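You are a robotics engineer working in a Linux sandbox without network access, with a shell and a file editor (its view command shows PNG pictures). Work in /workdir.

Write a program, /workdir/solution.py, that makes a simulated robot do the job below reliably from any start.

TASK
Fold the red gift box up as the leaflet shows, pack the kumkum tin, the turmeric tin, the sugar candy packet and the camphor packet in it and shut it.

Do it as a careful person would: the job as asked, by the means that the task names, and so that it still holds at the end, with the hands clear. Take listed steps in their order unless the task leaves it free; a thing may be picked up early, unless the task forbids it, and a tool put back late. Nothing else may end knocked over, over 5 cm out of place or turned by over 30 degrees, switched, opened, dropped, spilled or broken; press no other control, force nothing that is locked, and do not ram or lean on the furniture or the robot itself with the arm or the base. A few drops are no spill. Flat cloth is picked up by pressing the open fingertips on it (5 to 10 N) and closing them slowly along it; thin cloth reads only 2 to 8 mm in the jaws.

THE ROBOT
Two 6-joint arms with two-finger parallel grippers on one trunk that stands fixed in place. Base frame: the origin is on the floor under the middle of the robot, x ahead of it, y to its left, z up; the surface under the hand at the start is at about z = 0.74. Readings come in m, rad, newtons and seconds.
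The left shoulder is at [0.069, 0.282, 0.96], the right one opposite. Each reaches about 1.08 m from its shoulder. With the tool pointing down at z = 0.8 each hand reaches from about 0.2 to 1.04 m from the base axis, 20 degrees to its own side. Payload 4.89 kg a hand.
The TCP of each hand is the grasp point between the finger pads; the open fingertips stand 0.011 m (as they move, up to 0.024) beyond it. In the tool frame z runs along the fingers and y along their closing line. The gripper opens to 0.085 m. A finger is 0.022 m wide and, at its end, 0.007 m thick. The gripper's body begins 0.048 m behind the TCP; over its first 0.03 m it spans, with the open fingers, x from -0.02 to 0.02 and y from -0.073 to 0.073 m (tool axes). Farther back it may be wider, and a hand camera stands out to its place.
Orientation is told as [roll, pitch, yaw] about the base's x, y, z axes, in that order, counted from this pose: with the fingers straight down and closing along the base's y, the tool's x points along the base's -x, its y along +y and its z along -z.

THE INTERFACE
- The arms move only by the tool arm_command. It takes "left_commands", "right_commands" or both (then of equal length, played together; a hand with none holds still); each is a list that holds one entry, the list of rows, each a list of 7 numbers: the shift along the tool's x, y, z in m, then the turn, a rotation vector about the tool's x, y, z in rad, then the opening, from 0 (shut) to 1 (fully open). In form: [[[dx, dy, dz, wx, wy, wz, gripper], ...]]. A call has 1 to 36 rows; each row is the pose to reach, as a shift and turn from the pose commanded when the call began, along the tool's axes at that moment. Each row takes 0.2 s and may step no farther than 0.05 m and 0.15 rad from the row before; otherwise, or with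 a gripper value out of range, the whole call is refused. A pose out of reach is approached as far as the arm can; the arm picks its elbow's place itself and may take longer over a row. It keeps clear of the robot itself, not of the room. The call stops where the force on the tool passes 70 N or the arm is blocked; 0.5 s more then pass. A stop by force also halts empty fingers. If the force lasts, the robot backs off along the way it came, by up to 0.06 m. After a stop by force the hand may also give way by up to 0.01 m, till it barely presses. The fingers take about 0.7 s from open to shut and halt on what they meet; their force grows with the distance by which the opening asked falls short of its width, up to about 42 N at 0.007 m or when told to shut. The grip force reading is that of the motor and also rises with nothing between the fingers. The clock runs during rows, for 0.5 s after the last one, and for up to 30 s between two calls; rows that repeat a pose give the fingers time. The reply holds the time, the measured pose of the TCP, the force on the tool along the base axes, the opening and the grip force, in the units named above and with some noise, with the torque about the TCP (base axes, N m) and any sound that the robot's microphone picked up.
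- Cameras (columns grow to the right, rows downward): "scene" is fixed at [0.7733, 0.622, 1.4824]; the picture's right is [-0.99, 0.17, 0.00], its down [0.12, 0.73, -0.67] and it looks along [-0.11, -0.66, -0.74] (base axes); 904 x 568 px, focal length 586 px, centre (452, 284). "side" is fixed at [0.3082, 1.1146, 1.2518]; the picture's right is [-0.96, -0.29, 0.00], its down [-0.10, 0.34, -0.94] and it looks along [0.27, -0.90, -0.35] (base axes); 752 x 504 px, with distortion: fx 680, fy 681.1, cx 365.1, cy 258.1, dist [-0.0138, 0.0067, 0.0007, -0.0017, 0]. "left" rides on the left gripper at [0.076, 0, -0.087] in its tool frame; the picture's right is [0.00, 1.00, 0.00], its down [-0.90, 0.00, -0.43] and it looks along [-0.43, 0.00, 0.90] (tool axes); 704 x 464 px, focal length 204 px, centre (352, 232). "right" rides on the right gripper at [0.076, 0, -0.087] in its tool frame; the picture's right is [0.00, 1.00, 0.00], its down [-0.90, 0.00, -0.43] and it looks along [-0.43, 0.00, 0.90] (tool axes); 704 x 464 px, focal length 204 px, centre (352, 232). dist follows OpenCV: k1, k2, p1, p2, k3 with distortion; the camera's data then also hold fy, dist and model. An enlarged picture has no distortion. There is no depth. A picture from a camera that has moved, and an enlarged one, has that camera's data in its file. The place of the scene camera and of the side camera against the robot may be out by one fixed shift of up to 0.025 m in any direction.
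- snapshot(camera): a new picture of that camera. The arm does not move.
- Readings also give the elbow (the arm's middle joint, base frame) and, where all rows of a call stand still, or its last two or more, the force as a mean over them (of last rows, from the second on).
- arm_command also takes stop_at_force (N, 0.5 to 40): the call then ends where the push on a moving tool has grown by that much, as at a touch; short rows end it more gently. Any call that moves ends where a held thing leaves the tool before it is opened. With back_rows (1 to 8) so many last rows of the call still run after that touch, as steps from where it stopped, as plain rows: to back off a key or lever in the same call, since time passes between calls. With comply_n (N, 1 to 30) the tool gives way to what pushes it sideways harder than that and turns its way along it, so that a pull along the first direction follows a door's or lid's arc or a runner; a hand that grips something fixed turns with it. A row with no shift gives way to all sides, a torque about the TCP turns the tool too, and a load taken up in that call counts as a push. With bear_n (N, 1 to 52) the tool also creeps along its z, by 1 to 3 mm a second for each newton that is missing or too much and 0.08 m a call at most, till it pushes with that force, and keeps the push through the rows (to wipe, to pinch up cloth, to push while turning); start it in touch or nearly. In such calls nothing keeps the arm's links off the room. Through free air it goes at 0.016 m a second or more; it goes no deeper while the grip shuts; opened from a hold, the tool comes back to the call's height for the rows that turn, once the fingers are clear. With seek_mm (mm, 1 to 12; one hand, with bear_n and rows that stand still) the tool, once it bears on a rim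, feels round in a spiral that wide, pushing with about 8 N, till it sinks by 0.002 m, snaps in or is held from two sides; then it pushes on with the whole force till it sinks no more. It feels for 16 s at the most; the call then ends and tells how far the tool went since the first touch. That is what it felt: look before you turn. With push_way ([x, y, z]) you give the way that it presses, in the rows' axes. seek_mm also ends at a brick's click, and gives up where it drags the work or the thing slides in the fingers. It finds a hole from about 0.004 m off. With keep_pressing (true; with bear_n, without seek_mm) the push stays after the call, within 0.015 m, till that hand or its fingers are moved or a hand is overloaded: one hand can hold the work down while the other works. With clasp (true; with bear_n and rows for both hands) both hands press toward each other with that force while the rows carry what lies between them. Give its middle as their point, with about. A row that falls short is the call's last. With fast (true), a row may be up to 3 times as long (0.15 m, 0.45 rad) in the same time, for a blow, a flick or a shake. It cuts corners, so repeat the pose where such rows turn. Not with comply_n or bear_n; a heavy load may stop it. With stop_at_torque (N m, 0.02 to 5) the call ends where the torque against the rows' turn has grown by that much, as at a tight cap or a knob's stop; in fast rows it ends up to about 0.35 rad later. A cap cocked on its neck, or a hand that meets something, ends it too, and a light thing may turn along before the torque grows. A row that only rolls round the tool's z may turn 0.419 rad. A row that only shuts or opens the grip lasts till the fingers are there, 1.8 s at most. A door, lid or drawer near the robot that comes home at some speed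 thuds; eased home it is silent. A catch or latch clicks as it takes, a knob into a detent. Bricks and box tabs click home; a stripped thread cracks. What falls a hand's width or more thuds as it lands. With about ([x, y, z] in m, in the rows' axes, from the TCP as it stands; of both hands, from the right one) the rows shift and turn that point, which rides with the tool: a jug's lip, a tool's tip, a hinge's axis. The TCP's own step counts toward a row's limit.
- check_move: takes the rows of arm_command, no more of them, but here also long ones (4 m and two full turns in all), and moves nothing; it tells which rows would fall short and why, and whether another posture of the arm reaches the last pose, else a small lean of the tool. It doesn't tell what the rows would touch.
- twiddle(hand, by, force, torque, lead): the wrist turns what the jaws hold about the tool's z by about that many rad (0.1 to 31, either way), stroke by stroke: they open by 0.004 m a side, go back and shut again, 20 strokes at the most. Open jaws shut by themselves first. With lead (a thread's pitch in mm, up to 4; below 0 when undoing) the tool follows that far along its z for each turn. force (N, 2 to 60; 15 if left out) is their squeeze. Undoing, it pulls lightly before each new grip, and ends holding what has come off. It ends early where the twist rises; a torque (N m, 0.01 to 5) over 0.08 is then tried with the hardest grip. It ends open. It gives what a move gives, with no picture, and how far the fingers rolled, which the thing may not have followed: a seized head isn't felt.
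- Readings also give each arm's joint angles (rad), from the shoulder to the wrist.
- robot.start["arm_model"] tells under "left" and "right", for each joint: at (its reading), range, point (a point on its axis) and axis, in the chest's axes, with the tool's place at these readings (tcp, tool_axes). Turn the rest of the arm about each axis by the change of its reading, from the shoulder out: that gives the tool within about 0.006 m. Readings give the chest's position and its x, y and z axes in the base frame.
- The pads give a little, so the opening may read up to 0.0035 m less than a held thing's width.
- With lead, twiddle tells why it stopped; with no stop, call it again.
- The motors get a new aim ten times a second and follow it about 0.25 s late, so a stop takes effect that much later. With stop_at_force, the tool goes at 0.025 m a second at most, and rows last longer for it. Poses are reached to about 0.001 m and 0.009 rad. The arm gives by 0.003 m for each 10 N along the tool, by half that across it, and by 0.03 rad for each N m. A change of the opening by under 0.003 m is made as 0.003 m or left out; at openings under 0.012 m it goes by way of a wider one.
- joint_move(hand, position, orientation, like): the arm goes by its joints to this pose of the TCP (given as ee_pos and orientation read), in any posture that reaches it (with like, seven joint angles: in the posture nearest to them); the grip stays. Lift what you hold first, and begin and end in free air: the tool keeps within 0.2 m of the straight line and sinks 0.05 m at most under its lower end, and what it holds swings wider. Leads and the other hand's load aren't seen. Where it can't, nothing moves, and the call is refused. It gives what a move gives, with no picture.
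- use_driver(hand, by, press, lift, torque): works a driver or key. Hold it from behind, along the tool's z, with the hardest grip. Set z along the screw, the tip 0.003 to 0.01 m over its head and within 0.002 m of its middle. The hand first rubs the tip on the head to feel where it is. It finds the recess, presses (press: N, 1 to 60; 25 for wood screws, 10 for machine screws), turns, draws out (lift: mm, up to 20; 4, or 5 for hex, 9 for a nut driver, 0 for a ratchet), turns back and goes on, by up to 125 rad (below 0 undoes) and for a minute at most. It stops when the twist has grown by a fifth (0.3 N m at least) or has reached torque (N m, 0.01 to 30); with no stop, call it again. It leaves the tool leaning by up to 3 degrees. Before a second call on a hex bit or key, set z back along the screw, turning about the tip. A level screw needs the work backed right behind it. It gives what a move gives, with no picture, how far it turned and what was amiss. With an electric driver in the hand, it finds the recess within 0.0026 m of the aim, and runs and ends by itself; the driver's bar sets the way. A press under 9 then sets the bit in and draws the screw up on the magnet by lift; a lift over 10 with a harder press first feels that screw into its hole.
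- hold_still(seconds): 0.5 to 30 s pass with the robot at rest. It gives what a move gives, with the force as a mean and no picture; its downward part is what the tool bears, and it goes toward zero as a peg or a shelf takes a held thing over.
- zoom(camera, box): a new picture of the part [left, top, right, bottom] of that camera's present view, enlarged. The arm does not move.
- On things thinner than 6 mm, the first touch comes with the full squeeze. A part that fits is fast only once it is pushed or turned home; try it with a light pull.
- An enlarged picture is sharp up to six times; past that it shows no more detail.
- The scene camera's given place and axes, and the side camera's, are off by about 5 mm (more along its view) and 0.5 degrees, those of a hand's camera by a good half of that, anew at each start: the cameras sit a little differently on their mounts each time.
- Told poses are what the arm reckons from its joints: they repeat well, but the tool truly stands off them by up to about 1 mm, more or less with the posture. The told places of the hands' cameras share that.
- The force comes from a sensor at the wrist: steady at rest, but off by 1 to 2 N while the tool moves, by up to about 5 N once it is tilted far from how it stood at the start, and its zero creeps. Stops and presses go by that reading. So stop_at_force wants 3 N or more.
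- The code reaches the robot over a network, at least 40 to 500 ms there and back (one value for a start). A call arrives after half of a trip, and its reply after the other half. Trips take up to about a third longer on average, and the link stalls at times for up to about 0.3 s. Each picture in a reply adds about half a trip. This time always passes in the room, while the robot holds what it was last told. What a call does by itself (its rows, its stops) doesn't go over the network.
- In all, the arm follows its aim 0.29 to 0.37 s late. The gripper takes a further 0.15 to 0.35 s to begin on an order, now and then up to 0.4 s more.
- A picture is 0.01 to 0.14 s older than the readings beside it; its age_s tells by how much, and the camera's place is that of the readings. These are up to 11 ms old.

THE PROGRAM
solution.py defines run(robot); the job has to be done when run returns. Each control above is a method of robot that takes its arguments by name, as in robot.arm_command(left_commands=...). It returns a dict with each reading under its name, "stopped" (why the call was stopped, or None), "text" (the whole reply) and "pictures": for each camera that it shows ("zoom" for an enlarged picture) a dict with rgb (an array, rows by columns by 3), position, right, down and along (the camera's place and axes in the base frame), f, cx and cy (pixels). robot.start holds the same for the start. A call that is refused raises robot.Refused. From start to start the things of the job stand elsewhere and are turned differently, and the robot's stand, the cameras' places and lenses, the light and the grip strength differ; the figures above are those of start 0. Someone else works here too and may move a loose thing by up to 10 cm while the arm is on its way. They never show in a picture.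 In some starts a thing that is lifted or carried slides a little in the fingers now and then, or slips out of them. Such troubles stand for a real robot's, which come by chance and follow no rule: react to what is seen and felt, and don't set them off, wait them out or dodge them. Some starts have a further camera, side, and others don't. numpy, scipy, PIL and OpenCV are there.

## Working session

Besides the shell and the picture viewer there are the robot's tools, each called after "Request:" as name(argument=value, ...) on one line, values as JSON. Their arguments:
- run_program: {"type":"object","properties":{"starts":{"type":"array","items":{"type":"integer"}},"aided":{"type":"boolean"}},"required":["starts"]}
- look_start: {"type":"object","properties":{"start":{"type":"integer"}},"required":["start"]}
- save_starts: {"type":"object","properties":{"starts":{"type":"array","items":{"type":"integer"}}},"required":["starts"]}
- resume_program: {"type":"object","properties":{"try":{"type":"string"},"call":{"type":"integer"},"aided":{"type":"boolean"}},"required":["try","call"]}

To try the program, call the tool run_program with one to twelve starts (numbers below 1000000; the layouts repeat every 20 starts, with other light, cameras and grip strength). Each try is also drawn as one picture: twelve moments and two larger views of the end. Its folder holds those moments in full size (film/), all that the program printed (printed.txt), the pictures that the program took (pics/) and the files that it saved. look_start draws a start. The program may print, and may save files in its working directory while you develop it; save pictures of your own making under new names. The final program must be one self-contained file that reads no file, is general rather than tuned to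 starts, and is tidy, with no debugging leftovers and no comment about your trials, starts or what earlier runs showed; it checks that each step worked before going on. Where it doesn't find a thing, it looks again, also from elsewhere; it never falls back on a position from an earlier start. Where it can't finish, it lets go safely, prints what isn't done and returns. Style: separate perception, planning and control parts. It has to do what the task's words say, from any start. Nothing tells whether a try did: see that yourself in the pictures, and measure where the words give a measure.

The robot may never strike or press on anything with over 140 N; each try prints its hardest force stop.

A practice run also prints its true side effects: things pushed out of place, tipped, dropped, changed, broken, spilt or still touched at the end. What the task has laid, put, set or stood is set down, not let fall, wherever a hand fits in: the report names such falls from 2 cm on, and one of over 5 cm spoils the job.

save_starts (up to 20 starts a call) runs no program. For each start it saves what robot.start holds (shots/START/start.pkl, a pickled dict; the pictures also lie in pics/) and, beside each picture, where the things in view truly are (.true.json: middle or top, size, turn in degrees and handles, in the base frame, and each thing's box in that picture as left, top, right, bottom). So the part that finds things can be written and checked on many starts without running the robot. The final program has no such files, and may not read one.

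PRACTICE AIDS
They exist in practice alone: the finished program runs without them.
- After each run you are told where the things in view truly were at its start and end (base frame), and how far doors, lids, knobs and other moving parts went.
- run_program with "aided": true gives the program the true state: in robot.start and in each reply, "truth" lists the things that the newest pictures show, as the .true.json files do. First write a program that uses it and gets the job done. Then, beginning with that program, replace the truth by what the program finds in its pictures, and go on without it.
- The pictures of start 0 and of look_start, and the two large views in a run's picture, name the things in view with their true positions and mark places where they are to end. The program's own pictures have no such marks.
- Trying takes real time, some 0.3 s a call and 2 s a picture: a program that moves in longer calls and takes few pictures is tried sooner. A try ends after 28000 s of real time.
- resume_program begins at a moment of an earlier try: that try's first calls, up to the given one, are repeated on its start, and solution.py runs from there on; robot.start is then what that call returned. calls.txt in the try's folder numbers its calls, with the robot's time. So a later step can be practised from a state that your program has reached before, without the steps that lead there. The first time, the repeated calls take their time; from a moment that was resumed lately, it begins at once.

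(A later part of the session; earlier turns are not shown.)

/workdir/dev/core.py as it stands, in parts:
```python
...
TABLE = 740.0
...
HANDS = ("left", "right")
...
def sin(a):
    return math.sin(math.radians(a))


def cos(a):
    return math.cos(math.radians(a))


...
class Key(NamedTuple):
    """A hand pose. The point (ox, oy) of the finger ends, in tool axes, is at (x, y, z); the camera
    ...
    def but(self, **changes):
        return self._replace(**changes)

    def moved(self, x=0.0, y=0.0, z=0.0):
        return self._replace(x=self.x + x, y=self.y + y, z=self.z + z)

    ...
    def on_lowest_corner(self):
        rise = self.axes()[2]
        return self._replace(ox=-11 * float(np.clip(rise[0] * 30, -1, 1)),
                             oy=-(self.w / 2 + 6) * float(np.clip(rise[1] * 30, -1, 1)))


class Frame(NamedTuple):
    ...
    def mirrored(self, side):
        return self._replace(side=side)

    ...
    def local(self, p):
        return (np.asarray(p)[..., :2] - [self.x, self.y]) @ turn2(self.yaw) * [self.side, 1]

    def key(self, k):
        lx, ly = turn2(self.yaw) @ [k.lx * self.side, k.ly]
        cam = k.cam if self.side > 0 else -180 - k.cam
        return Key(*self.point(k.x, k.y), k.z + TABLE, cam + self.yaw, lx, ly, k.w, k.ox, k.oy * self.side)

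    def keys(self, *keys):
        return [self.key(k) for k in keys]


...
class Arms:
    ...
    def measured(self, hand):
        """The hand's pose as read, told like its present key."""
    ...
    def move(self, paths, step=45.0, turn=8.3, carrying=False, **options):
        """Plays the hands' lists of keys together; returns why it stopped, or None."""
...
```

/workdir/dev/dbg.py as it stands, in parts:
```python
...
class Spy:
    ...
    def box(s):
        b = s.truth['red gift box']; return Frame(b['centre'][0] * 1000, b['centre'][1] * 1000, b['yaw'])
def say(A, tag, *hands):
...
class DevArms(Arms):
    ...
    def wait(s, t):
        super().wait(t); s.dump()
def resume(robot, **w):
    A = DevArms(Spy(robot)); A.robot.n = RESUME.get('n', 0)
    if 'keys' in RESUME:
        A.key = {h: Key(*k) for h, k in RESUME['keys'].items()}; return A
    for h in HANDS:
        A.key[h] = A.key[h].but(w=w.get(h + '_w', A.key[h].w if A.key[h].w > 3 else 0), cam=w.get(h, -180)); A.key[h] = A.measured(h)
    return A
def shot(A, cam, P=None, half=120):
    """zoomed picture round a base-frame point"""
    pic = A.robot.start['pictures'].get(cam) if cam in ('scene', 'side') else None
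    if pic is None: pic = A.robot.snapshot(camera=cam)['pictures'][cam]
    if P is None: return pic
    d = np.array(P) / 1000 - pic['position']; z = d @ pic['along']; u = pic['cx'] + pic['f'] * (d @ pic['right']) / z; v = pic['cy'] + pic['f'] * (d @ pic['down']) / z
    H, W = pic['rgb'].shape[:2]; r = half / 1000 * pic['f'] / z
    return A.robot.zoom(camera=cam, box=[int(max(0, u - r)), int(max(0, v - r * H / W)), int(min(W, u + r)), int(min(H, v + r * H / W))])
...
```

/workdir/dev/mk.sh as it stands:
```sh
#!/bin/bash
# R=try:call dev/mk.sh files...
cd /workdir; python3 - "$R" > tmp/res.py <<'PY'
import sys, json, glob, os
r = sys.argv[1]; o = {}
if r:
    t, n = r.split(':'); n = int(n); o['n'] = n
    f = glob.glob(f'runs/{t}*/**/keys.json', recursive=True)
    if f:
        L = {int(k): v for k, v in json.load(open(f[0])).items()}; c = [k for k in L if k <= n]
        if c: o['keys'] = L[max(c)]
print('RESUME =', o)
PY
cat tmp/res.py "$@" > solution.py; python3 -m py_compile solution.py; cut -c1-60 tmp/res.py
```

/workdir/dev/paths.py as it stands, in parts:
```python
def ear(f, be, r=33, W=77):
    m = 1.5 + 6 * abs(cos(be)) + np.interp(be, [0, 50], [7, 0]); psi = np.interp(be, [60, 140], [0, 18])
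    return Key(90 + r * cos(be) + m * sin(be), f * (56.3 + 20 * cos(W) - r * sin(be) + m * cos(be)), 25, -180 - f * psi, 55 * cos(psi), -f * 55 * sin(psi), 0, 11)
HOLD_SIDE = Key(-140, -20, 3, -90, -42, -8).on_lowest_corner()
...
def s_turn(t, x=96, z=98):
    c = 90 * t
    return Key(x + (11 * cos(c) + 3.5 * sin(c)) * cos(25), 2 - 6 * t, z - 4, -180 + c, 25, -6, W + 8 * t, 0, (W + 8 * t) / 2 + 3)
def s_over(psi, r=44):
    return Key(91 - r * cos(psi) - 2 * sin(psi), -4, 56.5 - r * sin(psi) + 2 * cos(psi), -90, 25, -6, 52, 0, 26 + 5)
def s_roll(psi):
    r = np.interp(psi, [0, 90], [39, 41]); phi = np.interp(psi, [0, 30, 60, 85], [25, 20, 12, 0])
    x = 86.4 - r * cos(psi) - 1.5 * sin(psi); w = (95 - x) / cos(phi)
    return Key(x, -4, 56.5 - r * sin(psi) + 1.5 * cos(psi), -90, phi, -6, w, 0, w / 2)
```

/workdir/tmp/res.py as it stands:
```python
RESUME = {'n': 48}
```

Request:
resume_program(try="025_start19", call=48, aided=true)

```text
start 19: the program ran to its end; ended at 167 s after 22 calls; force stops 0; side effects: gift box is still touched; gift box left inner is still touched; picture: runs/028_start19/film.png
truly, at the start (base frame, m): red gift box middle [0.545, -0.045, 0.741], turned -82.0 degrees; kumkum tin middle [0.494, 0.258, 0.752], turned -173.0 degrees; red gift box inside top [0.549, -0.044, 0.743], turned -82.0 degrees; turmeric tin middle [0.793, 0.18, 0.752], turned -133.0 degrees; sugar candy packet middle [0.529, -0.378, 0.752], turned -49.0 degrees; camphor packet middle [0.72, -0.213, 0.751], turned 140.0 degrees; red gift box right inner wall middle [0.571, -0.225, 0.741], turned to 0.0 degrees (shut 90.0, open 0.0); red gift box right wall top middle [0.567, -0.195, 0.741], turned to 0.0 degrees (shut 90.0, open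 0.0); red gift box right outer wall middle [0.562, -0.165, 0.741], turned to -0.0 degrees (shut 90.0, open 0.0); red gift box right front ear middle [0.48, -0.17, 0.741], turned to -0.0 degrees (shut 90.0, open 0.0); red gift box right back ear middle [0.643, -0.147, 0.741], turned to 0.0 degrees (shut 90.0, open 0.0); red gift box left inner wall middle [0.52, 0.135, 0.741], turned to 0.0 degrees (shut 90.0, open 0.0); red gift box front wall middle [0.462, -0.057, 0.741], turned to 0.0 degrees (shut 90.0, open 0.0); red gift box left back ear middle [0.611, 0.08, 0.741], turned to 0.0 degrees (shut 90.0, open 0.0); red gift box left lid wing middle [0.697, 0.08, 0.741], turned to 0.0 degrees (shut 90.0, open 0.0); red gift box left wall top middle [0.524, 0.105, 0.741], turned to 0.0 degrees (shut 90.0, open 0.0)
truly, at the end (base frame, m): red gift box middle [0.528, -0.018, 0.741], turned -88.0 degrees; kumkum tin middle [0.494, 0.258, 0.752], turned -173.0 degrees; red gift box inside top [0.532, -0.017, 0.743], turned -88.0 degrees; turmeric tin middle [0.793, 0.18, 0.752], turned -133.0 degrees; camphor packet middle [0.72, -0.213, 0.751], turned 140.0 degrees; red gift box left inner wall middle [0.525, 0.077, 0.83], turned to 5.9 degrees (shut 90.0, open 0.0); red gift box left wall top middle [0.525, 0.08, 0.8], turned to 6.7 degrees (shut 90.0, open 0.0); red gift box right front ear middle [0.49, -0.112, 0.774], turned to 81.3 degrees (shut 90.0, open 0.0); red gift box right back ear middle [0.574, -0.109, 0.775], turned to 82.8 degrees (shut 90.0, open 0.0); red gift box front wall middle [0.464, -0.02, 0.767], turned to 72.0 degrees (shut 90.0, open 0.0); red gift box back wall middle [0.594, -0.016, 0.767], turned to 69.7 degrees (shut 90.0, open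 0.0); red gift box right outer wall middle [0.532, -0.139, 0.742], turned to 0.0 degrees (shut 90.0, open 0.0); red gift box left front ear middle [0.485, 0.072, 0.774], turned to 87.7 degrees (shut 90.0, open 0.0); red gift box left outer wall middle [0.525, 0.078, 0.769], turned to 85.0 degrees (shut 90.0, open 0.0); red gift box left back ear middle [0.568, 0.075, 0.775], turned to 87.5 degrees (shut 90.0, open 0.0); red gift box right wall top middle [0.533, -0.169, 0.742], turned to 0.2 degrees (shut 90.0, open 0.0)
truly, parts that move: red gift box right inner wall turns from 90 (shut) to 0 (open) degrees: 0 at the start, 0 to 0 on the way, 0 at the end; red gift box right wall top turns from 90 (shut) to 0 (open) degrees: 0 at the start, 0 to 0.2 on the way, 0.2 at the end; red gift box right outer wall turns from 90 (shut) to 0 (open) degrees: -0 at the start, -0 to -0 on the way, 0 at the end; red gift box right front ear turns from 90 (shut) to 0 (open) degrees: -0 at the start, -0 to 81.3 on the way, 81.3 at the end; red gift box right back ear turns from 90 (shut) to 0 (open) degrees: 0 at the start, 0 to 82.8 on the way, 82.8 at the end; red gift box left inner wall turns from 90 (shut) to 0 (open) degrees: 0 at the start, 0 to 8.1 on the way, 5.9 at the end; red gift box front wall turns from 90 (shut) to 0 (open) degrees: 0 at the start, 0 to 72.4 on the way, 72 at the end; red gift box left back ear turns from 90 (shut) to 0 (open) degrees: 0 at the start, -1.4 to 145.3 on the way, 87.5 at the end
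[50] 121s hold r:[48.3 -5.5  4. ] e8.1 F[ 2.9 -6.3 21. ] w0 box([0.527, -0.018, 0.741], -88.0, 0) lt=1 lfe=-1 lbe=-1 rfe=81 rbe=83 f=72 b=70
[53] 130s e1 l:[-63.   40.   26.5] e1.6 F[-2.4 -1.3  1.3] w0 lbe=145 lid=1
[55] 134s off l:[-170.2   28.3   41. ] e1.1 F[-0.5  0.   1.3] w0 lbe=80
[57] 142s e-1 l:[-62.8 -39.9  25.9] e1.2 F[-1.2  0.3  0.6] w0 lfe=148
[59] 146s off l:[-169.7  -28.6   40.4] e0.5 F[ 0.5 -0.2  0.5] w0 lfe=83
[61] 151s touch l:[-218.8   14.9    1.1] e3.1 F[-2.7 -2.4  8.2] w44 box([0.528, -0.018, 0.741], -88.0, 0) 
[62] 153s in l:[-208.1   15.1    1.3] e2.2 F[-5.9 -0.5  0.7] w44 
[63] 155s A l:[-203.1   15.5   32. ] e1.8 F[-4.9 -0.7  1.2] w44 lt=8 li=8 lo=8
[64] 157s swap l:[-205.7  -32.4    9.3] e0.7 F[-0.4 -1.8 -0.1] w44 lt=7 li=6 lo=9
[65] 159s a30 l:[-194.6  -33.2   36.2] e0.8 F[-2.2 -1.7  0.3] w44 lt=9 li=8 lo=21
[66] 161s a50 l:[-166.5  -36.7   70.4] e1.2 F[-2.2 -0.1  1.1] w44 lo=40
[67] 163s a70 l:[-128.4  -42.1   93.2] e0.6 F[-1.3  0.3 -0.6] w44 lt=7 li=6 lo=65
[68] 166s a90 l:[-94.9 -44.6 101.9] e0.6 F[-1.5  0.2  0.3] w44 lo=85 lfe=88 lbe=88
```

```bash
cd /workdir && ls runs/028_start19 runs/028_start19/pics && cat > dev/f5.py <<'EOF'
def side_roll(A, b, h):
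    A.move({h: b.keys(s_turn(0))}, step=12); say(A, 't0', h)
    A.move({h: b.keys(*[s_turn(t / 6) for t in range(1, 7)])}); say(A, 't1', h)
    for lo, hi in ((-85, -55), (-45, -25), (-15, 5)):
        A.move({h: b.keys(*[s_over(p) for p in range(lo, hi + 1, 10)])}, step=10); say(A, f'over{hi}', h)
    shot(A, 'right' if h == 'left' else 'left')
    for lo, hi in ((0, 20), (30, 50), (60, 70), (75, 80), (85, 85), (90, 90)):
        A.move({h: b.keys(*[s_roll(p) for p in range(lo, hi + 1, 5)])}, step=10); say(A, f'roll{hi}', h)
def run(robot):
    A = resume(robot); spy = A.robot; b = spy.box(); m = b.mirrored(-1)
    side_roll(A, m, 'left')
    shot(A, 'left'); shot(A, 'right')
EOF
R=028:68 dev/mk.sh dev/core.py dev/dbg.py dev/paths.py dev/f5.py; cat tmp/s2.py
```

```text
runs/028_start19:
calls.txt
film
film.png
keys.json
pics
printed.txt
solution.py

runs/028_start19/pics:
098_left.json
098_left.png
099_right.json
099_right.png
RESUME = {'n': 68, 'keys': {'left': [479.7183313237627, 75.2
import sys; sys.path.insert(0,'/workdir/tmp')
from s1 import *
exec(open('/workdir/dev/paths.py').read())
H=HK(HOLD_FLOOR)
for f in(78,88): print('hold',clear(H,panels(f=f,b=f,lfe=88,lbe=88,lo=90,lt=90,li=90),below=20))
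base=dict(f=78,b=77,rbe=85,rfe=85,lfe=85,lbe=85); sc=[]
def t(n,k,**a):
    h=HK(k); PN=panels(**{**base,**a}); print(n,np.round(k[:7]),clear(h,PN,below=10),gap(h,H))
    sc.append((PN,[(q.tcp()+q.axes()@[0,0,tiplen(q.w/85.4)*1000],q.axes(),q.w) for q in(HOLD_FLOOR,k)],n))
t('A0',s_edge(115.2,0,0,0)); t('A16',s_edge(115.2,0,16,0,ly=-26),ro=16)
for a in(16,30,45,60,75,90): t(f'd{a}',s_deep(115.2,0,a),ro=a)
for x in(0,.33,.66,1): t(f't{x}',s_turn(x),ro=90)
for p in(-80,-45,-15): t(f'o{p}',s_over(p),ro=90,rt=90+p)
for p in(0,30,60,80,90): t(f'r{p}',s_roll(p),ro=90,rt=90,ri=p,f=86,b=86)
```

Request:
resume_program(try="028_start19", call=68, aided=true)

```text
start 19: the program ran to its end; ended at 192 s after 14 calls; force stops 0; side effects: gift box is still touched; gift box left side is still touched; gift box left inner is still touched; picture: runs/029_start19/film.png
truly, at the start (base frame, m): red gift box middle [0.545, -0.045, 0.741], turned -82.0 degrees; kumkum tin middle [0.494, 0.258, 0.752], turned -173.0 degrees; red gift box inside top [0.549, -0.044, 0.743], turned -82.0 degrees; turmeric tin middle [0.793, 0.18, 0.752], turned -133.0 degrees; sugar candy packet middle [0.529, -0.378, 0.752], turned -49.0 degrees; camphor packet middle [0.72, -0.213, 0.751], turned 140.0 degrees; red gift box right inner wall middle [0.571, -0.225, 0.741], turned to 0.0 degrees (shut 90.0, open 0.0); red gift box right wall top middle [0.567, -0.195, 0.741], turned to 0.0 degrees (shut 90.0, open 0.0); red gift box right outer wall middle [0.562, -0.165, 0.741], turned to -0.0 degrees (shut 90.0, open 0.0); red gift box right front ear middle [0.48, -0.17, 0.741], turned to -0.0 degrees (shut 90.0, open 0.0); red gift box right back ear middle [0.643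, -0.147, 0.741], turned to 0.0 degrees (shut 90.0, open 0.0); red gift box left inner wall middle [0.52, 0.135, 0.741], turned to 0.0 degrees (shut 90.0, open 0.0); red gift box front wall middle [0.462, -0.057, 0.741], turned to 0.0 degrees (shut 90.0, open 0.0); red gift box left back ear middle [0.611, 0.08, 0.741], turned to 0.0 degrees (shut 90.0, open 0.0); red gift box left lid wing middle [0.697, 0.08, 0.741], turned to 0.0 degrees (shut 90.0, open 0.0); red gift box left wall top middle [0.524, 0.105, 0.741], turned to 0.0 degrees (shut 90.0, open 0.0)
truly, at the end (base frame, m): red gift box middle [0.529, -0.017, 0.741], turned -88.0 degrees; kumkum tin middle [0.494, 0.258, 0.752], turned -173.0 degrees; red gift box inside top [0.533, -0.017, 0.743], turned -88.0 degrees; turmeric tin middle [0.793, 0.18, 0.752], turned -133.0 degrees; camphor packet middle [0.72, -0.213, 0.751], turned 140.0 degrees; red gift box left wall top middle [0.526, 0.075, 0.8], turned to 25.7 degrees (shut 90.0, open 0.0); red gift box left inner wall middle [0.527, 0.055, 0.784], turned to 109.3 degrees (shut 90.0, open 0.0); red gift box left outer wall middle [0.526, 0.077, 0.769], turned to 89.3 degrees (shut 90.0, open 0.0); red gift box left front ear middle [0.485, 0.072, 0.774], turned to 89.3 degrees (shut 90.0, open 0.0); red gift box left back ear middle [0.568, 0.074, 0.774], turned to 89.2 degrees (shut 90.0, open 0.0); red gift box right front ear middle [0.49, -0.112, 0.774], turned to 81.2 degrees (shut 90.0, open 0.0); red gift box right back ear middle [0.574, -0.109, 0.774], turned to 82.8 degrees (shut 90.0, open 0.0); red gift box front wall middle [0.464, -0.019, 0.767], turned to 71.2 degrees (shut 90.0, open 0.0); red gift box back wall middle [0.595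, -0.015, 0.768], turned to 70.5 degrees (shut 90.0, open 0.0); red gift box right outer wall middle [0.532, -0.138, 0.742], turned to 0.0 degrees (shut 90.0, open 0.0); red gift box left lid wing middle [0.619, 0.088, 0.847], turned to 0.0 degrees (shut 90.0, open 0.0)
truly, parts that move: red gift box right inner wall turns from 90 (shut) to 0 (open) degrees: 0 at the start, 0 to 0 on the way, 0 at the end; red gift box right wall top turns from 90 (shut) to 0 (open) degrees: 0 at the start, 0 to 0.2 on the way, 0.2 at the end; red gift box right outer wall turns from 90 (shut) to 0 (open) degrees: -0 at the start, -0 to -0 on the way, 0 at the end; red gift box right front ear turns from 90 (shut) to 0 (open) degrees: -0 at the start, -0 to 81.3 on the way, 81.2 at the end; red gift box right back ear turns from 90 (shut) to 0 (open) degrees: 0 at the start, 0 to 82.8 on the way, 82.8 at the end; red gift box left inner wall turns from 90 (shut) to 0 (open) degrees: 0 at the start, 0 to 109.5 on the way, 109.3 at the end; red gift box front wall turns from 90 (shut) to 0 (open) degrees: 0 at the start, 0 to 72.4 on the way, 71.2 at the end; red gift box left back ear turns from 90 (shut) to 0 (open) degrees: 0 at the start, -1.4 to 145.3 on the way, 89.2 at the end
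[69] 168s t0 l:[-106.5    2.2   94.8] e1.0 F[-0.9  1.   1.7] w44 box([0.528, -0.018, 0.741], -88.0, 0) li=5 lt=5 rfe=81 rbe=83 f=72 b=70 lfe=88 lo=86 lbe=88
[70] 172s t1 l:[-99.1  -4.1  95.2] e1.2 F[-0.8  0.   1.3] w53 li=3 lt=4 lo=88
[71] 174s over-55 l:[-68.1  -3.8  95.2] e1.6 F[-2.6  1.3  2.6] w52 li=12 lt=14 lfe=110 lo=96 lbe=108
[72] 176s over-25 l:[-52.3  -3.7  78.1] e1.3 F[-1.3 -0.7  3.7] w53 li=13 lt=45 f=71 lbe=110
[73] 177s over5 l:[-47.5  -3.7  57.7] e3.1 F[-2.2 -0.8  6.6] w53 li=48 lt=47 lfe=114 lo=98 lbe=114
[75] 181s roll20 l:[-49.2  -4.4  48.4] e4.0 F[-0.2  0.2  6.2] w50 box([0.529, -0.018, 0.741], -88.0, 0) li=69 lt=38 lfe=110 lbe=110
[76] 184s roll50 l:[-57.7  -3.9  39.7] e13.1 F[ 1.5 -3.9 26.7] w39 li=99 lt=26 f=69 b=69 lfe=98 lo=93 lbe=98
[77] 185s roll70 l:[-65.8  -3.8  36.8] e18.5 F[ 4.8 -6.3 36.4] w35 box([0.529, -0.017, 0.741], -88.0, 0) li=107 lt=24 lfe=89 lo=89 lbe=89
[78] 188s roll80 l:[-69.4  -3.6  35.7] e20.5 F[10.3 -6.  39. ] w34 li=109
[79] 189s roll85 l:[-71.6  -3.7  35.5] e21.5 F[13.3 -6.2 38.4] w33 f=70 b=70
[80] 190s roll90 l:[-73.6  -3.6  35.3] e22.4 F[19.8 -3.9 39.1] w33 lt=25
```

```bash
cd /workdir && ls runs/029_start19/pics && python3 -c "
import cv2,glob,numpy as np
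f=sorted(glob.glob('runs/029_start19/pics/*.png')); I=[cv2.imread(x) for x in f]
I+= [np.zeros_like(I[0])]*(4-len(I))
cv2.imwrite('tmp/a.png',np.vstack([np.hstack(I[:2]),np.hstack(I[2:4])]))"
```

```text
106_right.json
106_right.png
114_left.json
114_left.png
115_right.json
115_right.png
```

View /workdir/tmp/a.png

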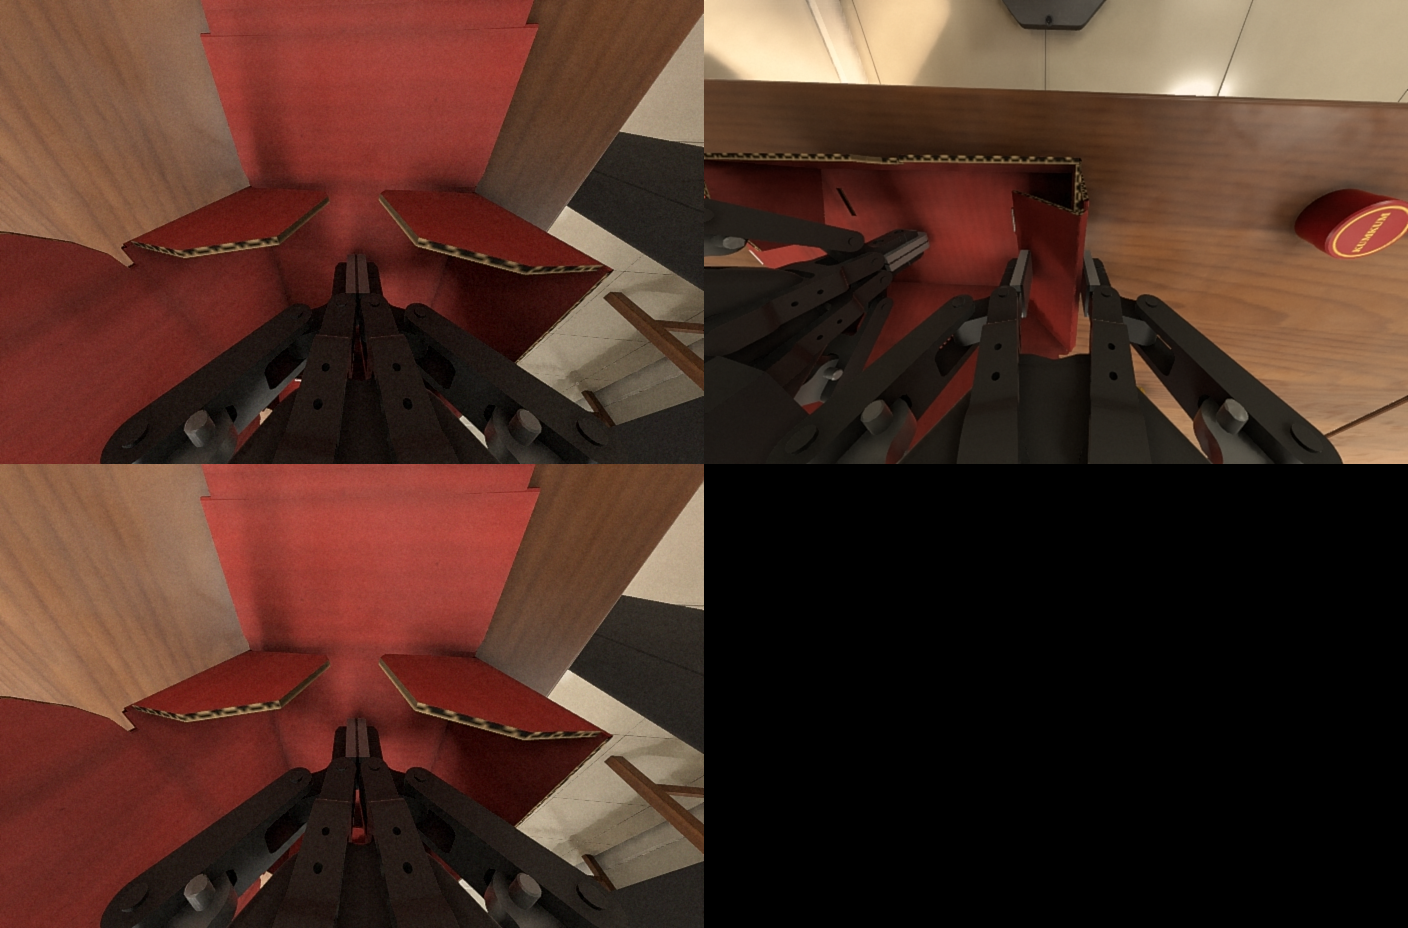

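```bash
cd /workdir && for r in runs/0{05,06,07,08,09,10,11,12,13}*; do echo == $r; grep -c . $r/printed.txt; done; cat runs/021*/printed.txt | cut -c1-170; cat runs/024*/printed.txt | cut -c1-170; grep -l "1[45][0-9]" runs/0*/printed.txt
```

```text
== runs/005_start19
75
== runs/006_start8
29
== runs/007_start8
18
== runs/008_start8
23
== runs/009_start8
23
== runs/010_start8
22
== runs/011_start8
7
== runs/012_start8
13
== runs/013_start8
17
[2] 5s touch l:[-155.4  -80.     1.2] e4.2 F[-1.3 -1.4 11.4] w0 r:[155.4  79.6   2.1] e5.1 F[ 0.5 -2.3 11.6] w0 box([0.545, -0.045, 0.741], -82.0, 0) 
[3] 8s dragged l:[-164.2  -89.8    2.1] e0.4 F[ 0.3 -0.2  0. ] w0 r:[129.8  44.3   5. ] e1.7 F[1.7 2.9 5.1] w0 box([0.524, -0.017, 0.741], -89.0, 0) 
[4] 9s up box([0.525, -0.018, 0.742], -89.0, 0) 
[6] 14s hold l:[-9.8 15.2  1. ] e8.0 F[-1.6 -5.8 22.1] w0 r:[  24.1 -107.9  -17.6] e0.6 F[ 0.5 -0.9 -1.5] w0 box([0.525, -0.018, 0.741], -89.0, 0) 
[7] 16s a20 l:[-9.5 15.3  1.1] e8.2 F[-0.7 -3.4 21.2] w0 r:[  23.  -103.5    3.8] e2.8 F[ 0.7 -3.8 -5.7] w0 box([0.526, -0.018, 0.741], -88.0, 0) f=18
[8] 18s a90 l:[-9.3 15.8  1.1] e8.3 F[-0.1 -1.5 20.8] w0 r:[ 23.1 -61.4  42.4] e2.5 F[ 0.  -5.7 -4.2] w0 f=85
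[9] 20s a130 l:[-9.3 15.9  1.1] e8.3 F[ 0.2 -1.2 20.4] w0 r:[ 23.1 -33.4  35.5] e1.8 F[-1.4 -5.7  0.4] w0 f=128
[10] 21s a138 l:[-9.3 15.9  1.1] e8.3 F[ 0.1 -1.1 20.6] w0 r:[ 23.2 -29.4  32.4] e2.6 F[-2.1 -6.   1.4] w0 f=135
[11] 25s held r:[ 23.3 -30.2  32.2] e2.3 F[-2.1 -5.8  1.4] w0 box([0.527, -0.018, 0.741], -88.0, 0) rfe=-2 lfe=-2
[12] 28s off l:[-9.4 15.   1.1] e8.3 F[-0.2 -0.3 20.3] w0 r:[  22.3 -105.4  100.7] e1.0 F[-0.  -0.4 -1.3] w0 f=78
[13] 30s free box([0.526, -0.018, 0.742], -88.0, 0) 
[2] 36s hold l:[  0.3 -20.4   1.4] e8.5 F[ 0.  -4.5 20. ] w0 r:[-25.6 278.2   2.4] e4.4 F[ 0.6 -2.1  8. ] w61 box([0.526, -0.018, 0.741], -88.0, 0) f=78 rfe=-1 lfe=-1
[3] 38s in r:[-25.5 270.5   2.4] e3.1 F[-2.6  9.7  0.4] w61 
[4] 40s A r:[-25.1 264.9  49.8] e1.8 F[-1.1  5.7 -0.6] w60 b=7 lid=8 tuck=2
[5] 42s swap r:[ 37.1 267.   24.4] e1.1 F[-0.5  0.2 -0.6] w60 lid=6
[6] 44s a22 r:[ 37.6 257.3  56.3] e0.5 F[-0.9  2.3 -1.2] w60 b=12 lid=10 tuck=3
[7] 46s a34 r:[ 37.3 236.7  97.8] e0.7 F[-0.   2.2 -0.9] w60 b=21 lid=14 tuck=4
[8] 49s a50 r:[ 37.6 197.3 145. ] e0.6 F[-0.4  2.  -0.4] w60 b=37
[9] 52s a70 r:[ 37.5 132.2 186. ] e0.5 F[-1.7  1.4 -1.1] w60 box([0.527, -0.018, 0.741], -88.0, 0) b=59 lid=13
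[10] 55s a90 r:[ 37.1  59.6 201. ] e0.9 F[-0.8  1.6 -0.2] w60 b=81 lid=11
[11] 57s back r:[ -0.7 242.8  85.1] e1.0 F[-1.1 -0.2  0.2] w60 b=35 lid=1 tuck=1
[13] 62s hold2 l:[-139.9  -21.     1.6] e8.6 F[ 0.2 -3.  24.3] w0 box([0.527, -0.018, 0.742], -88.0, 0) lt=1
[14] 65s a70 r:[ -0.3 132.3 185.8] e0.6 F[-0.9  1.  -0.9] w60 b=65 lid=5
[15] 68s a120 r:[ -0.4 -38.9 170.5] e0.8 F[-1.4  1.4  0.2] w60 b=114 lid=8
[16] 69s a130 r:[ -0.  -66.8 151.5] e0.8 F[-1.1  1.3  0. ] w60 b=124
[17] 71s a138 r:[ -0.4 -86.7 132.9] e0.8 F[-1.   1.1  0.6] w60 
[18] 72s a143 r:[ -0.  -97.9 119.8] e0.4 F[-1.8  1.3  1. ] w60 lbe=-1 lid=11
[19] 76s held r:[  0.2 -98.  119.6] e0.4 F[-1.5  0.8  1. ] w60 
[20] 79s off l:[-140.   -20.8    1.6] e8.6 F[ 0.2 -2.6 24.1] w0 r:[ -0.6 139.1 232.8] e0.7 F[-0.8 -0.3 -0.2] w60 b=76 lid=1
[21] 81s free 
runs/002_start1/printed.txt
runs/005_start19/printed.txt
runs/006_start8/printed.txt
runs/014_start8/printed.txt
runs/015_start8/printed.txt
runs/016_start8/printed.txt
runs/019_start19/printed.txt
runs/020_start19/printed.txt
runs/021_start19/printed.txt
runs/022_start19/printed.txt
runs/023_start19/printed.txt
runs/024_start19/printed.txt
runs/025_start19/printed.txt
runs/026_start19/printed.txt
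runs/027_start19/printed.txt
runs/028_start19/printed.txt
```

```bash
cd /workdir && for r in runs/0{12,13,14,15,16,17,18}*; do echo == $r; tail -22 $r/printed.txt | cut -c1-130; done
```

```text
== runs/012_start8
[5] hold tip=[-15.2   0.2   8.2] F=[ 2.7 -6.9 28.2]
side 0:0.0(4,-1.9) 2:1.0(3,1.1) 4:2.7(2,1.8) 6:3.7(3,1.1) 8:0.8(1,0.9) 10:0.8(-0,0.9) 12:0.8(-0,0.6) 15:0.8(-0,0.7) 18:0.8(-0,0.5)
  rest 0.8
side yaw 0:0.8(1,-2.8) 2:0.8(-0,-0.0) 4:0.8(-0,0.1) 6:0.8(-0,0.0) 8:0.8(-0,0.2) 10:0.8(-0,0.2) 12:0.8(0,0.2) 15:0.8(-0,0.6) 18:0.8
  rest 0.8
side out 0:0.8(1,-2.7) 2:0.7(0,0.2) 4:0.7(-0,0.1) 6:0.7(0,0.7) 8:0.7(-0,0.8) 10:0.7(0,0.6) 12:0.7(0,0.1) 15:0.7(0,0.5) 18:0.7(-0,0
  rest 0.7
back 0:0.7(2,-3.3) 2:0.7(-0,-0.3) 4:0.7(-0,0.6) 6:0.7(0,0.3) 8:0.7(0,0.6) 10:0.7(0,0.6) 12:0.7(-0,0.8) 15:0.7(-0,0.2) 18:0.7(1,0.6
  rest 0.7
back out 0:0.7(2,-3.1) 2:0.7(0,-0.2) 4:0.7(0,0.3) 6:0.7(-0,0.0) 8:0.7(-0,0.1) 10:0.7(-0,-0.0) 12:0.7(-0,0.1) 15:0.7(0,0.4) 18:0.7(
  rest 0.7
back yaw 0:0.7(4,-6.4) 2:0.7(0,-0.6) 4:0.7(0,0.3) 6:0.7(0,-0.1) 8:0.7(-0,-0.1) 10:0.7(-0,0.5) 12:0.7(-0,0.2) 15:0.7(-0,0.9) 18:0.7
  rest 0.7
== runs/013_start8
[5] hold tip=[-15.4  -0.2   8.1] F=[ 2.9 -6.7 28.1]
[8] bear tip=[ -25.6 -121.     0.3] F=[-0.6 -7.   1.7]
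side 1.9(10,0.8) 4.5(10,1.6) 8.2(10,1.7) 10.7(8,2.7) 12.2(9,2.8) 0.1(0,0.6)
  rest 0.1
[19] bear tip=[ -24.8 -120.2   -0.1] F=[ 0.3 -5.5  2.8]
[]
side yaw 1.5(10,0.7) 4.3(10,0.9) 7.4(9,1.8) 10.4(8,2.9) 11.7(9,0.3) 0.1(1,0.8)
  rest 0.1
[30] bear tip=[ -25.1 -113.3   -0.2] F=[-0.5 -6.3  3.2]
back 0.9(10,-0.0) 3.6(10,1.3) 6.6(10,1.9) 10.0(10,2.3) 13.5(10,1.8) 0.1(0,0.2)
  rest 0.1
[41] bear tip=[ -25.4 -108.     2.5] F=[-0.2 -2.2  4.1]
back out 0.0(0,0.1) 0.0(0,0.5)
  rest 0.0
[48] bear tip=[ -25.7 -117.7   -0. ] F=[ -1.5 -10.2   2.8]
side 1.2(14,0.7) 3.8(14,1.2) 6.6(14,1.4) 10.3(13,1.8) 13.4(14,1.6) 16.7(14,0.9) 20.3(13,1.0) 23.3(14,0.3)
  rest 5.9
== runs/014_start8
[5] hold tip=[-10.1   9.8   8.9] F=[ 6.1  3.9 26. ]
[8] lift tip=[ -25.2 -110.3   33.1] F=[-0.3 -8.9  0.5] 34.1
[9] off tip=[ -25.1 -147.2   33.1] F=[-0.1  0.2 -0.2] 11.7
[11] re tip=[-25.1 -98.3  21. ] F=[ 0.3 -0.6 -0.5] 13.1
[12] a 60 tip=[-25.  -88.2  33.1] F=[-0.6  0.1 -0. ] 13.1
[13]    off tip=[ -25.1 -123.7   33.2] F=[-0.3  0.2 -0.1] 13.1
[14] a 75 tip=[-24.7 -77.2  32.8] F=[-0.6 -0.1  0.3] 13.1
[15]    off tip=[ -25.1 -111.8   33.2] F=[-0.5 -0.  -0.4] 13.1
[16] a 90 tip=[-25.2 -68.2  33.5] F=[-0.6 -0.3 -0. ] 13.1
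[17]    off tip=[ -25.  -102.8   33.1] F=[-0.7  0.5 -0.2] 13.1
[18] a 105 tip=[-24.9 -58.2  32.9] F=[-0.3 -0.4 -0.1] 13.1
[19]    off tip=[-25.  -94.6  33.4] F=[-0.3 -0.1 -0. ] 13.1
[20] a 120 tip=[-25.2 -47.   33.1] F=[-0.7 -0.3 -0.2] 13.1
[21]    off tip=[-24.8 -95.   33.5] F=[-0.2  0.3  0.2] 13.1
[22] a 135 tip=[-25.3 -39.8  25.3] F=[-0.7 -0.2 -0.6] 13.1
[23]    off tip=[-24.8 -95.1  25. ] F=[-0.6 -0.  -0.1] 13.1
[24] a 145 tip=[-25.3 -27.6  24.9] F=[-1.1  0.4 -0.1] 13.1
[25]    off tip=[-25.1 -94.9  25.2] F=[-0.2  0.1 -0.1] 13.1
[27]  {'front wall': 13.1, 'R outer wall': 0.9} [0.677, 0.045, 0.741] -106.0 0
[29]  {'front wall': 13.0, 'R outer wall': 0.8} [0.677, 0.045, 0.741] -106.0 0
== runs/015_start8
[2] re tip=[-24.5 -99.3  23.1] F=[-0.  -6.  -0.1] 48.2
[3] a 60 tip=[-24.4 -89.5  31.5] F=[-1.2 -2.8 -2.4] 61.5
[4]    off tip=[ -24.8 -164.4   21. ] F=[-0.3 -0.3 -0.1] 29.3
[5] a 75 tip=[-25.  -77.5  33.3] F=[-0.5 -0.1 -0.1] 26.6
[6]    off tip=[ -25.1 -114.5   20.4] F=[-0.1  0.1  0.1] 21.9
[7] a 90 tip=[-25.2 -67.3  33.2] F=[-0.2 -0.2 -0.5] 21.9
[8]    off tip=[-24.7 -95.8  20.8] F=[-0.2  1.   1. ] 16.5
[9] a 105 tip=[-25.2 -58.   32.9] F=[-0.6  0.1 -0.2] 21.9
[10]    off tip=[-25.1 -85.   21. ] F=[-0.5  0.9  0.7] 20.9
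[11] a 120 tip=[-25.  -46.2  32.8] F=[-0.5  0.5  0.3] 21.9
[12]    off tip=[-25.  -77.7  20.3] F=[-0.5 -0.1 -0.2] 21.9
[13] a 135 tip=[-24.7 -39.8  25.2] F=[-0.1  0.2 -0.5] 21.9
[14]    off tip=[-25.3 -70.7  21. ] F=[-0.6  0.1 -0.1] 21.9
[15] a 145 tip=[-24.9 -27.7  24.7] F=[-1.   0.1 -0.2] 21.9
[16]    off tip=[-24.5 -66.5  20.4] F=[-0.4 -0.1  0. ] 21.9
[18]  {'front wall': 21.9} [0.674, 0.045, 0.741] -106.0 0
[20]  {'front wall': 21.9} [0.674, 0.046, 0.741] -106.0 0
== runs/016_start8
[2] re tip=[ -24.6 -102.3   23.6] F=[-0.1 -5.7 -0.6] 44.9
[3] a 75 tip=[-24.5 -80.4  37.9] F=[-0.7 -3.7 -3.1] 74.1
[4]    off tip=[ -25.  -109.1    7. ] F=[-0.1  0.2 -0. ] 36.9
[5] a 90 tip=[-25.1 -68.4  40.4] F=[-1.  -4.  -1.9] 90.2
[6]    off tip=[ -24.6 -108.1   11.2] F=[-0.  -0.   0.1] 45.9
[7] a 90 tip=[-25.  -68.3  40.7] F=[-1.4 -4.  -1.6] 90.7
[8]    off tip=[ -24.8 -107.9   11. ] F=[-0.2  0.2 -0. ] 48.9
[9] a 90 tip=[-25.1 -68.3  40.5] F=[-0.6 -3.  -1.4] 90.8
[10]    off tip=[ -25.  -108.1   10.9] F=[-0.8 -0.2  0.2] 50.4
[11] a 110 tip=[-24.9 -53.5  38.8] F=[-0.5 -4.3 -1.1] 110.6
[12]    off tip=[ -25.6 -103.2   21.3] F=[-0.6  0.2  0.5] 58.5
[13] a 130 tip=[-25.2 -39.5  32.1] F=[-1.  -4.2  0.4] 130.3
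[14]    off tip=[-25.1 -98.2  27.5] F=[-0.4 -0.1  0.1] 69.1
[15] a 130 tip=[-24.8 -39.6  32.2] F=[-0.4 -3.   2. ] 130.4
[16]    off tip=[-24.8 -97.9  27.8] F=[-0.3  0.6  0.4] 72.9
[17] a 145 tip=[-25.  -33.1  25.4] F=[ -1.7 -10.4   4.3] 142.1
[18]    off tip=[-25.2 -92.5  32.3] F=[-0.9  0.4 -0.6] 79.3
[20]  {'front wall': 79.3, 'L front ear': -2.4, 'R front ear': -2.4} [0.674, 0.046, 0.741] -106.0 0
[22]  {'front wall': 79.3, 'L front ear': -2.4, 'R front ear': -2.4} [0.674, 0.046, 0.741] -106.0 0
== runs/017_start8
[2] re tip=[ -24.6 -102.3   23.6] F=[-0.1 -5.7 -0.6] 44.9
[3] a 90 0 tip=[-24.4 -68.7  39.9] F=[ 1.2 -3.9 -1.3] 90.0
[4]    off tip=[ -24.9 -107.9   10.7] F=[-0.4  0.2  0.2] 45.7
[6] a 90 30 tip=[-25.3 -68.4  40.8] F=[-0.7 -3.6 -0.7] 90.7
[7]    off tip=[ -24.9 -108.    10.8] F=[-0.3  0.2  0.4] 52.6
[8] a 120 0 tip=[-25.  -45.5  37.1] F=[-0.5 -3.6  0.3] 120.4
[9]    off tip=[ -25.1 -100.4   24.6] F=[-0.2  0.5  0.1] 63.2
[11] a 120 5 tip=[-25.  -46.3  36.2] F=[-0.5 -3.5  0.4] 120.6
[12]    off tip=[ -25.  -100.8   24.9] F=[-0.5  0.8  0.6] 70.5
[14] a 120 30 tip=[-25.2 -45.5  36.1] F=[-1.1 -3.   0.9] 121.6
[15]    off tip=[ -25.  -100.3   24.3] F=[-0.7  0.3  0.2] 71.9
[17] a 135 10 tip=[-25.1 -36.9  30. ] F=[-0.7 -2.9  1.8] 134.8
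[18]    off tip=[-24.8 -95.2  29.7] F=[-0.2  0.5  0.1] 80.1
[20]  {'front wall': 80.0, 'L front ear': -1.0, 'R front ear': -1.0} [0.674, 0.046, 0.741] -106.0 0
== runs/018_start8
yaw 0 every row is in reach
yaw 90 every row is in reach
lean25 every row is in reach
side 0 every row is in reach
side 90 every row is in reach
fwd right hand would fall short: row 22, 23, 24 (row 22: joint 4 at its end (1 is at the shoulder); short by 0.004 m and 0.122 rad
```

```bash
cd /workdir && cat runs/021*/calls.txt | sed -n 8,14p && cat > dev/f6.py <<'EOF'
def front(a, phi=24, r=45):
    y, z = -56.3 - r * cos(a) - 1.5 * sin(a), 1.5 + r * sin(a) - 1.5 * cos(a)
    return Key(24, y, z, -90, 10, -phi, 0, -11, -4)
def run(robot):
    A = resume(robot); spy = A.robot; b = spy.box()
    A.key = {'left': b.key(Key(-10, 15, 3, -90, -32, 12).on_lowest_corner().moved(z=-10)), 'right': b.key(front(138, r=42))}
    for a in (144, 150, 156, 162, 168):
        A.move({'right': b.keys(front(a), front(a))}, step=10); say(A, f'a{a}', *HANDS)
    A.wait(3); say(A, 'held', 'right')
    A.move({'right': b.keys(*[front(a) for a in range(140, 69, -15)], front(70).moved(y=-25), front(70).moved(y=-30, z=60))}); say(A, 'off', *HANDS)
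EOF
R=021:10 dev/mk.sh dev/core.py dev/dbg.py dev/paths.py dev/f6.py
```

```text
8 18.1 s arm_command
9 20.0 s arm_command
10 21.3 s arm_command
11 25.2 s hold_still
12 27.9 s arm_command
13 29.6 s arm_command
RESUME = {'n': 10}
```

Request:
resume_program(try="021_start19", call=10, aided=true)

```text
start 19: the program ran to its end; ended at 36 s after 7 calls; force stops 0; side effects: gift box is still touched; picture: runs/030_start19/film.png
truly, at the start (base frame, m): red gift box middle [0.545, -0.045, 0.741], turned -82.0 degrees; kumkum tin middle [0.494, 0.258, 0.752], turned -173.0 degrees; red gift box inside top [0.549, -0.044, 0.743], turned -82.0 degrees; turmeric tin middle [0.793, 0.18, 0.752], turned -133.0 degrees; sugar candy packet middle [0.529, -0.378, 0.752], turned -49.0 degrees; camphor packet middle [0.72, -0.213, 0.751], turned 140.0 degrees; red gift box right inner wall middle [0.571, -0.225, 0.741], turned to 0.0 degrees (shut 90.0, open 0.0); red gift box right wall top middle [0.567, -0.195, 0.741], turned to 0.0 degrees (shut 90.0, open 0.0); red gift box right outer wall middle [0.562, -0.165, 0.741], turned to -0.0 degrees (shut 90.0, open 0.0); red gift box right front ear middle [0.48, -0.17, 0.741], turned to -0.0 degrees (shut 90.0, open 0.0); red gift box right back ear middle [0.643, -0.147, 0.741], turned to 0.0 degrees (shut 90.0, open 0.0); red gift box left inner wall middle [0.52, 0.135, 0.741], turned to 0.0 degrees (shut 90.0, open 0.0); red gift box front wall middle [0.462, -0.057, 0.741], turned to 0.0 degrees (shut 90.0, open 0.0); red gift box left back ear middle [0.611, 0.08, 0.741], turned to 0.0 degrees (shut 90.0, open 0.0); red gift box left lid wing middle [0.697, 0.08, 0.741], turned to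 0.0 degrees (shut 90.0, open 0.0); red gift box left wall top middle [0.524, 0.105, 0.741], turned to 0.0 degrees (shut 90.0, open 0.0)
truly, at the end (base frame, m): red gift box middle [0.529, -0.018, 0.741], turned -88.0 degrees; kumkum tin middle [0.494, 0.258, 0.752], turned -173.0 degrees; red gift box inside top [0.533, -0.018, 0.743], turned -88.0 degrees; turmeric tin middle [0.793, 0.18, 0.752], turned -133.0 degrees; sugar candy packet middle [0.529, -0.378, 0.752], turned -49.0 degrees; camphor packet middle [0.72, -0.213, 0.751], turned 140.0 degrees; red gift box front wall middle [0.474, -0.021, 0.769], turned to 93.3 degrees (shut 90.0, open 0.0); red gift box back wall middle [0.613, -0.015, 0.742], turned to 0.1 degrees (shut 90.0, open 0.0); red gift box left outer wall middle [0.524, 0.103, 0.742], turned to 1.0 degrees (shut 90.0, open 0.0); red gift box left front ear middle [0.454, 0.088, 0.769], turned to -37.5 degrees (shut 90.0, open 0.0); red gift box left back ear middle [0.607, 0.1, 0.742], turned to 0.0 degrees (shut 90.0, open 0.0); red gift box left wall top middle [0.522, 0.133, 0.742], turned to -0.0 degrees (shut 90.0, open 0.0); red gift box right front ear middle [0.464, -0.131, 0.769], turned to -37.5 degrees (shut 90.0, open 0.0); red gift box right outer wall middle [0.534, -0.139, 0.742], turned to 0.2 degrees (shut 90.0, open 0.0); red gift box right back ear middle [0.616, -0.129, 0.742], turned to 0.2 degrees (shut 90.0, open 0.0); red gift box lid middle [0.695, -0.011, 0.742], turned to -0.2 degrees (shut 90.0, open 0.0)
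truly, parts that move: red gift box right inner wall turns from 90 (shut) to 0 (open) degrees: 0 at the start, 0 to 0 on the way, 0 at the end; red gift box right wall top turns from 90 (shut) to 0 (open) degrees: 0 at the start, 0 to 0.2 on the way, 0.2 at the end; red gift box right outer wall turns from 90 (shut) to 0 (open) degrees: -0 at the start, -0 to 0.2 on the way, 0.2 at the end; red gift box right front ear turns from 90 (shut) to 0 (open) degrees: -0 at the start, -69.5 to -0 on the way, -37.5 at the end; red gift box right back ear turns from 90 (shut) to 0 (open) degrees: 0 at the start, 0 to 0.2 on the way, 0.2 at the end; red gift box left inner wall turns from 90 (shut) to 0 (open) degrees: 0 at the start, 0 to 0 on the way, -0 at the end; red gift box front wall turns from 90 (shut) to 0 (open) degrees: 0 at the start, 0 to 158.2 on the way, 93.3 at the end; red gift box left back ear turns from 90 (shut) to 0 (open) degrees: 0 at the start, 0 to 0 on the way, 0 at the end
[11] 23s a144 l:[-9.5 14.9  1.2] e8.4 F[-0.5  1.6 19.2] w0 r:[ 23.4 -27.1  30.6] e4.6 F[ 0.8 -9.4  2.4] w0 box([0.528, -0.018, 0.741], -88.0, 0) f=139 rfe=-8 lo=1 lfe=-8
[12] 24s a150 l:[-9.5 14.   1.2] e8.4 F[-0.5  1.8 19.4] w0 r:[ 23.3 -26.   28.4] e5.9 F[  1.1 -12.2   5.9] w0 box([0.529, -0.018, 0.741], -88.0, 0) f=143 rfe=-17 lfe=-17
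[13] 26s a156 l:[-9.5 14.   1.2] e8.4 F[-0.2  2.  19.2] w0 r:[ 23.3 -24.   26. ] e7.1 F[ -0.6 -12.5  10.1] w0 f=147 rfe=-28 lfe=-28
[14] 27s a162 l:[-9.5 14.1  1.2] e8.5 F[-0.3  1.9 19.5] w0 r:[ 23.4 -21.8  22.8] e7.7 F[ -0.9 -10.8  11.8] w0 f=153 rfe=-49 lfe=-49
[15] 29s a168 l:[-9.5 14.1  1.2] e8.5 F[-0.4  2.4 18.5] w0 r:[ 23.3 -20.1  20. ] e8.9 F[  0.  -11.1  17.8] w0 f=158 rfe=-68 lfe=-68
[16] 33s held r:[ 23.4 -20.   20. ] e8.9 F[ -0.2 -10.8  17.5] w0 rfe=-70 lfe=-70
[17] 35s off l:[-9.5 14.3  1.2] e8.5 F[-0.7  2.5 19.4] w0 r:[  22.5 -108.6  103.4] e2.9 F[ 0.3 -0.3 -1.8] w0 f=93 rfe=-38 lfe=-38
```

```bash
cd /workdir && cat > dev/f7.py <<'EOF'
def back(a, r=45): return Key(0, 56.3 + r * cos(a) + 1.5 * sin(a), 1.5 + r * sin(a) - 1.5 * cos(a), -90, 0, 12, 60, 11, 0)
def ears(A, b, h, top=160):
    for f in (1, -1):
        k0 = ear(f, 0, W=88).but(x=120, y=f * 108)
        A.move({h: b.keys(k0.but(x=180, z=45), k0, *[ear(f, be, W=88) for be in range(10, top + 1, 15)])}, step=25); say(A, f'e{f}', h)
        A.wait(1)
        A.move({h: b.keys(*[ear(f, be, W=88) for be in range(top - 25, 79, -25)], ear(f, 80).but(x=175, z=40))}); say(A, 'off', h)
def run(robot):
    A = resume(robot); spy = A.robot; b = spy.box()
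    A.move({'left': [A.key['left'].moved(z=18), A.key['left'].moved(z=100)]})
    hold = Key(0, -20, 3, -90, -25, -12).on_lowest_corner()
    L = 213.7; dz = 0
    def edge(a, o, cam=-84, lx=0): return Key(-25, 56.3 + (L - o) * cos(a) + 1.5 * sin(a), dz + (L - o) * sin(a), cam, lx, 0, 60, 11, 35)
    def deep(a, x=38):
        d = np.interp(a, [14, 30, 70, 90], [27, 24, 16, 14])
        if a <= 90: return Key(x, 56.3 + (L - 1) * cos(a) + 1.5 * sin(a) + 2.5, dz + (L - 1) * sin(a) - d, -93, 23, 0, 60, 11, -35)
        return Key(x, 56.3 + (L - 20) * cos(a) + 2.5 * sin(a), 1.5 + (L - 20) * sin(a) - 1.5 * cos(a), -93, 23, 0, 60, 11, -35)
    A.move({'left': b.keys(hold.moved(z=80), hold.moved(z=8)), 'right': b.keys(edge(0, -8).but(y=-50, x=120, z=120), edge(0, -8).moved(z=120), edge(0, -8).moved(z=10))})
    A.move({'left': b.keys(*[hold.moved(z=-10)] * 2), 'right': b.keys(*[edge(0, -8).moved(z=-2)] * 2)}, step=6); say(A, 'hold', *HANDS)
    dz = A.measured('right').z - TABLE - .5
    A.move({'right': b.keys(*[edge(0, 2.5)] * 2)}, step=4); say(A, 'in', 'right')
    L = b.local(A.measured('right')[:2])[1] - 56.3
    A.move({'right': b.keys(edge(0, 1.7), edge(2, 1.8), edge(7, 2.0, lx=11), edge(13, 2.2, lx=23))}, step=10); say(A, 'A', 'right')
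    A.move({'right': b.keys(edge(13, 2.2, -88, 23), deep(13.5))}, turn=3); say(A, 'swap', 'right')
    A.move({'right': b.keys(*[deep(a) for a in (16, 19, 22, 26, 30, 35, 40, 46, 52, 58, 64, 70)])}, step=25); say(A, 'a70', 'right')
    A.move({'right': b.keys(*[deep(a, 30) for a in range(60, 29, -10)])}); say(A, 'back', 'right')
    hold2 = HOLD_SIDE
    A.move({'left': b.keys(hold.moved(z=10), hold.moved(z=75), hold2.moved(z=75), hold2.moved(z=8))})
    A.move({'left': b.keys(*[hold2.moved(z=-8)] * 2)}, step=6); say(A, 'hold2', 'left')
    A.move({'right': b.keys(*[deep(a, 30) for a in range(40, 131, 10)])}); say(A, 'a130', 'right')
    A.move({'right': b.keys(back(130, 120), back(130))}, step=25); say(A, 'slid', 'right')
    for a in (145, 160, 169):
        A.move({'right': b.keys(back(a), back(a))}, step=6); say(A, f'a{a}', 'right')
    A.wait(3); say(A, 'held', 'right')
    k = back(100, 50).but(ly=25)
    A.move({'right': b.keys(back(135), k, k.moved(y=50, z=10), k.moved(y=70, x=200, z=40).but(w=0, ly=0, cam=-140))}); say(A, 'off', *HANDS)
    A.move({'right': b.keys(ear(1, 0).but(x=200, y=108, z=70))})
    ears(A, b, 'right')
EOF
R=030:17 dev/mk.sh dev/core.py dev/dbg.py dev/paths.py dev/f7.py
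```

```text
RESUME = {'n': 17, 'keys': {'left': [540.6418674382614, -7.4
```

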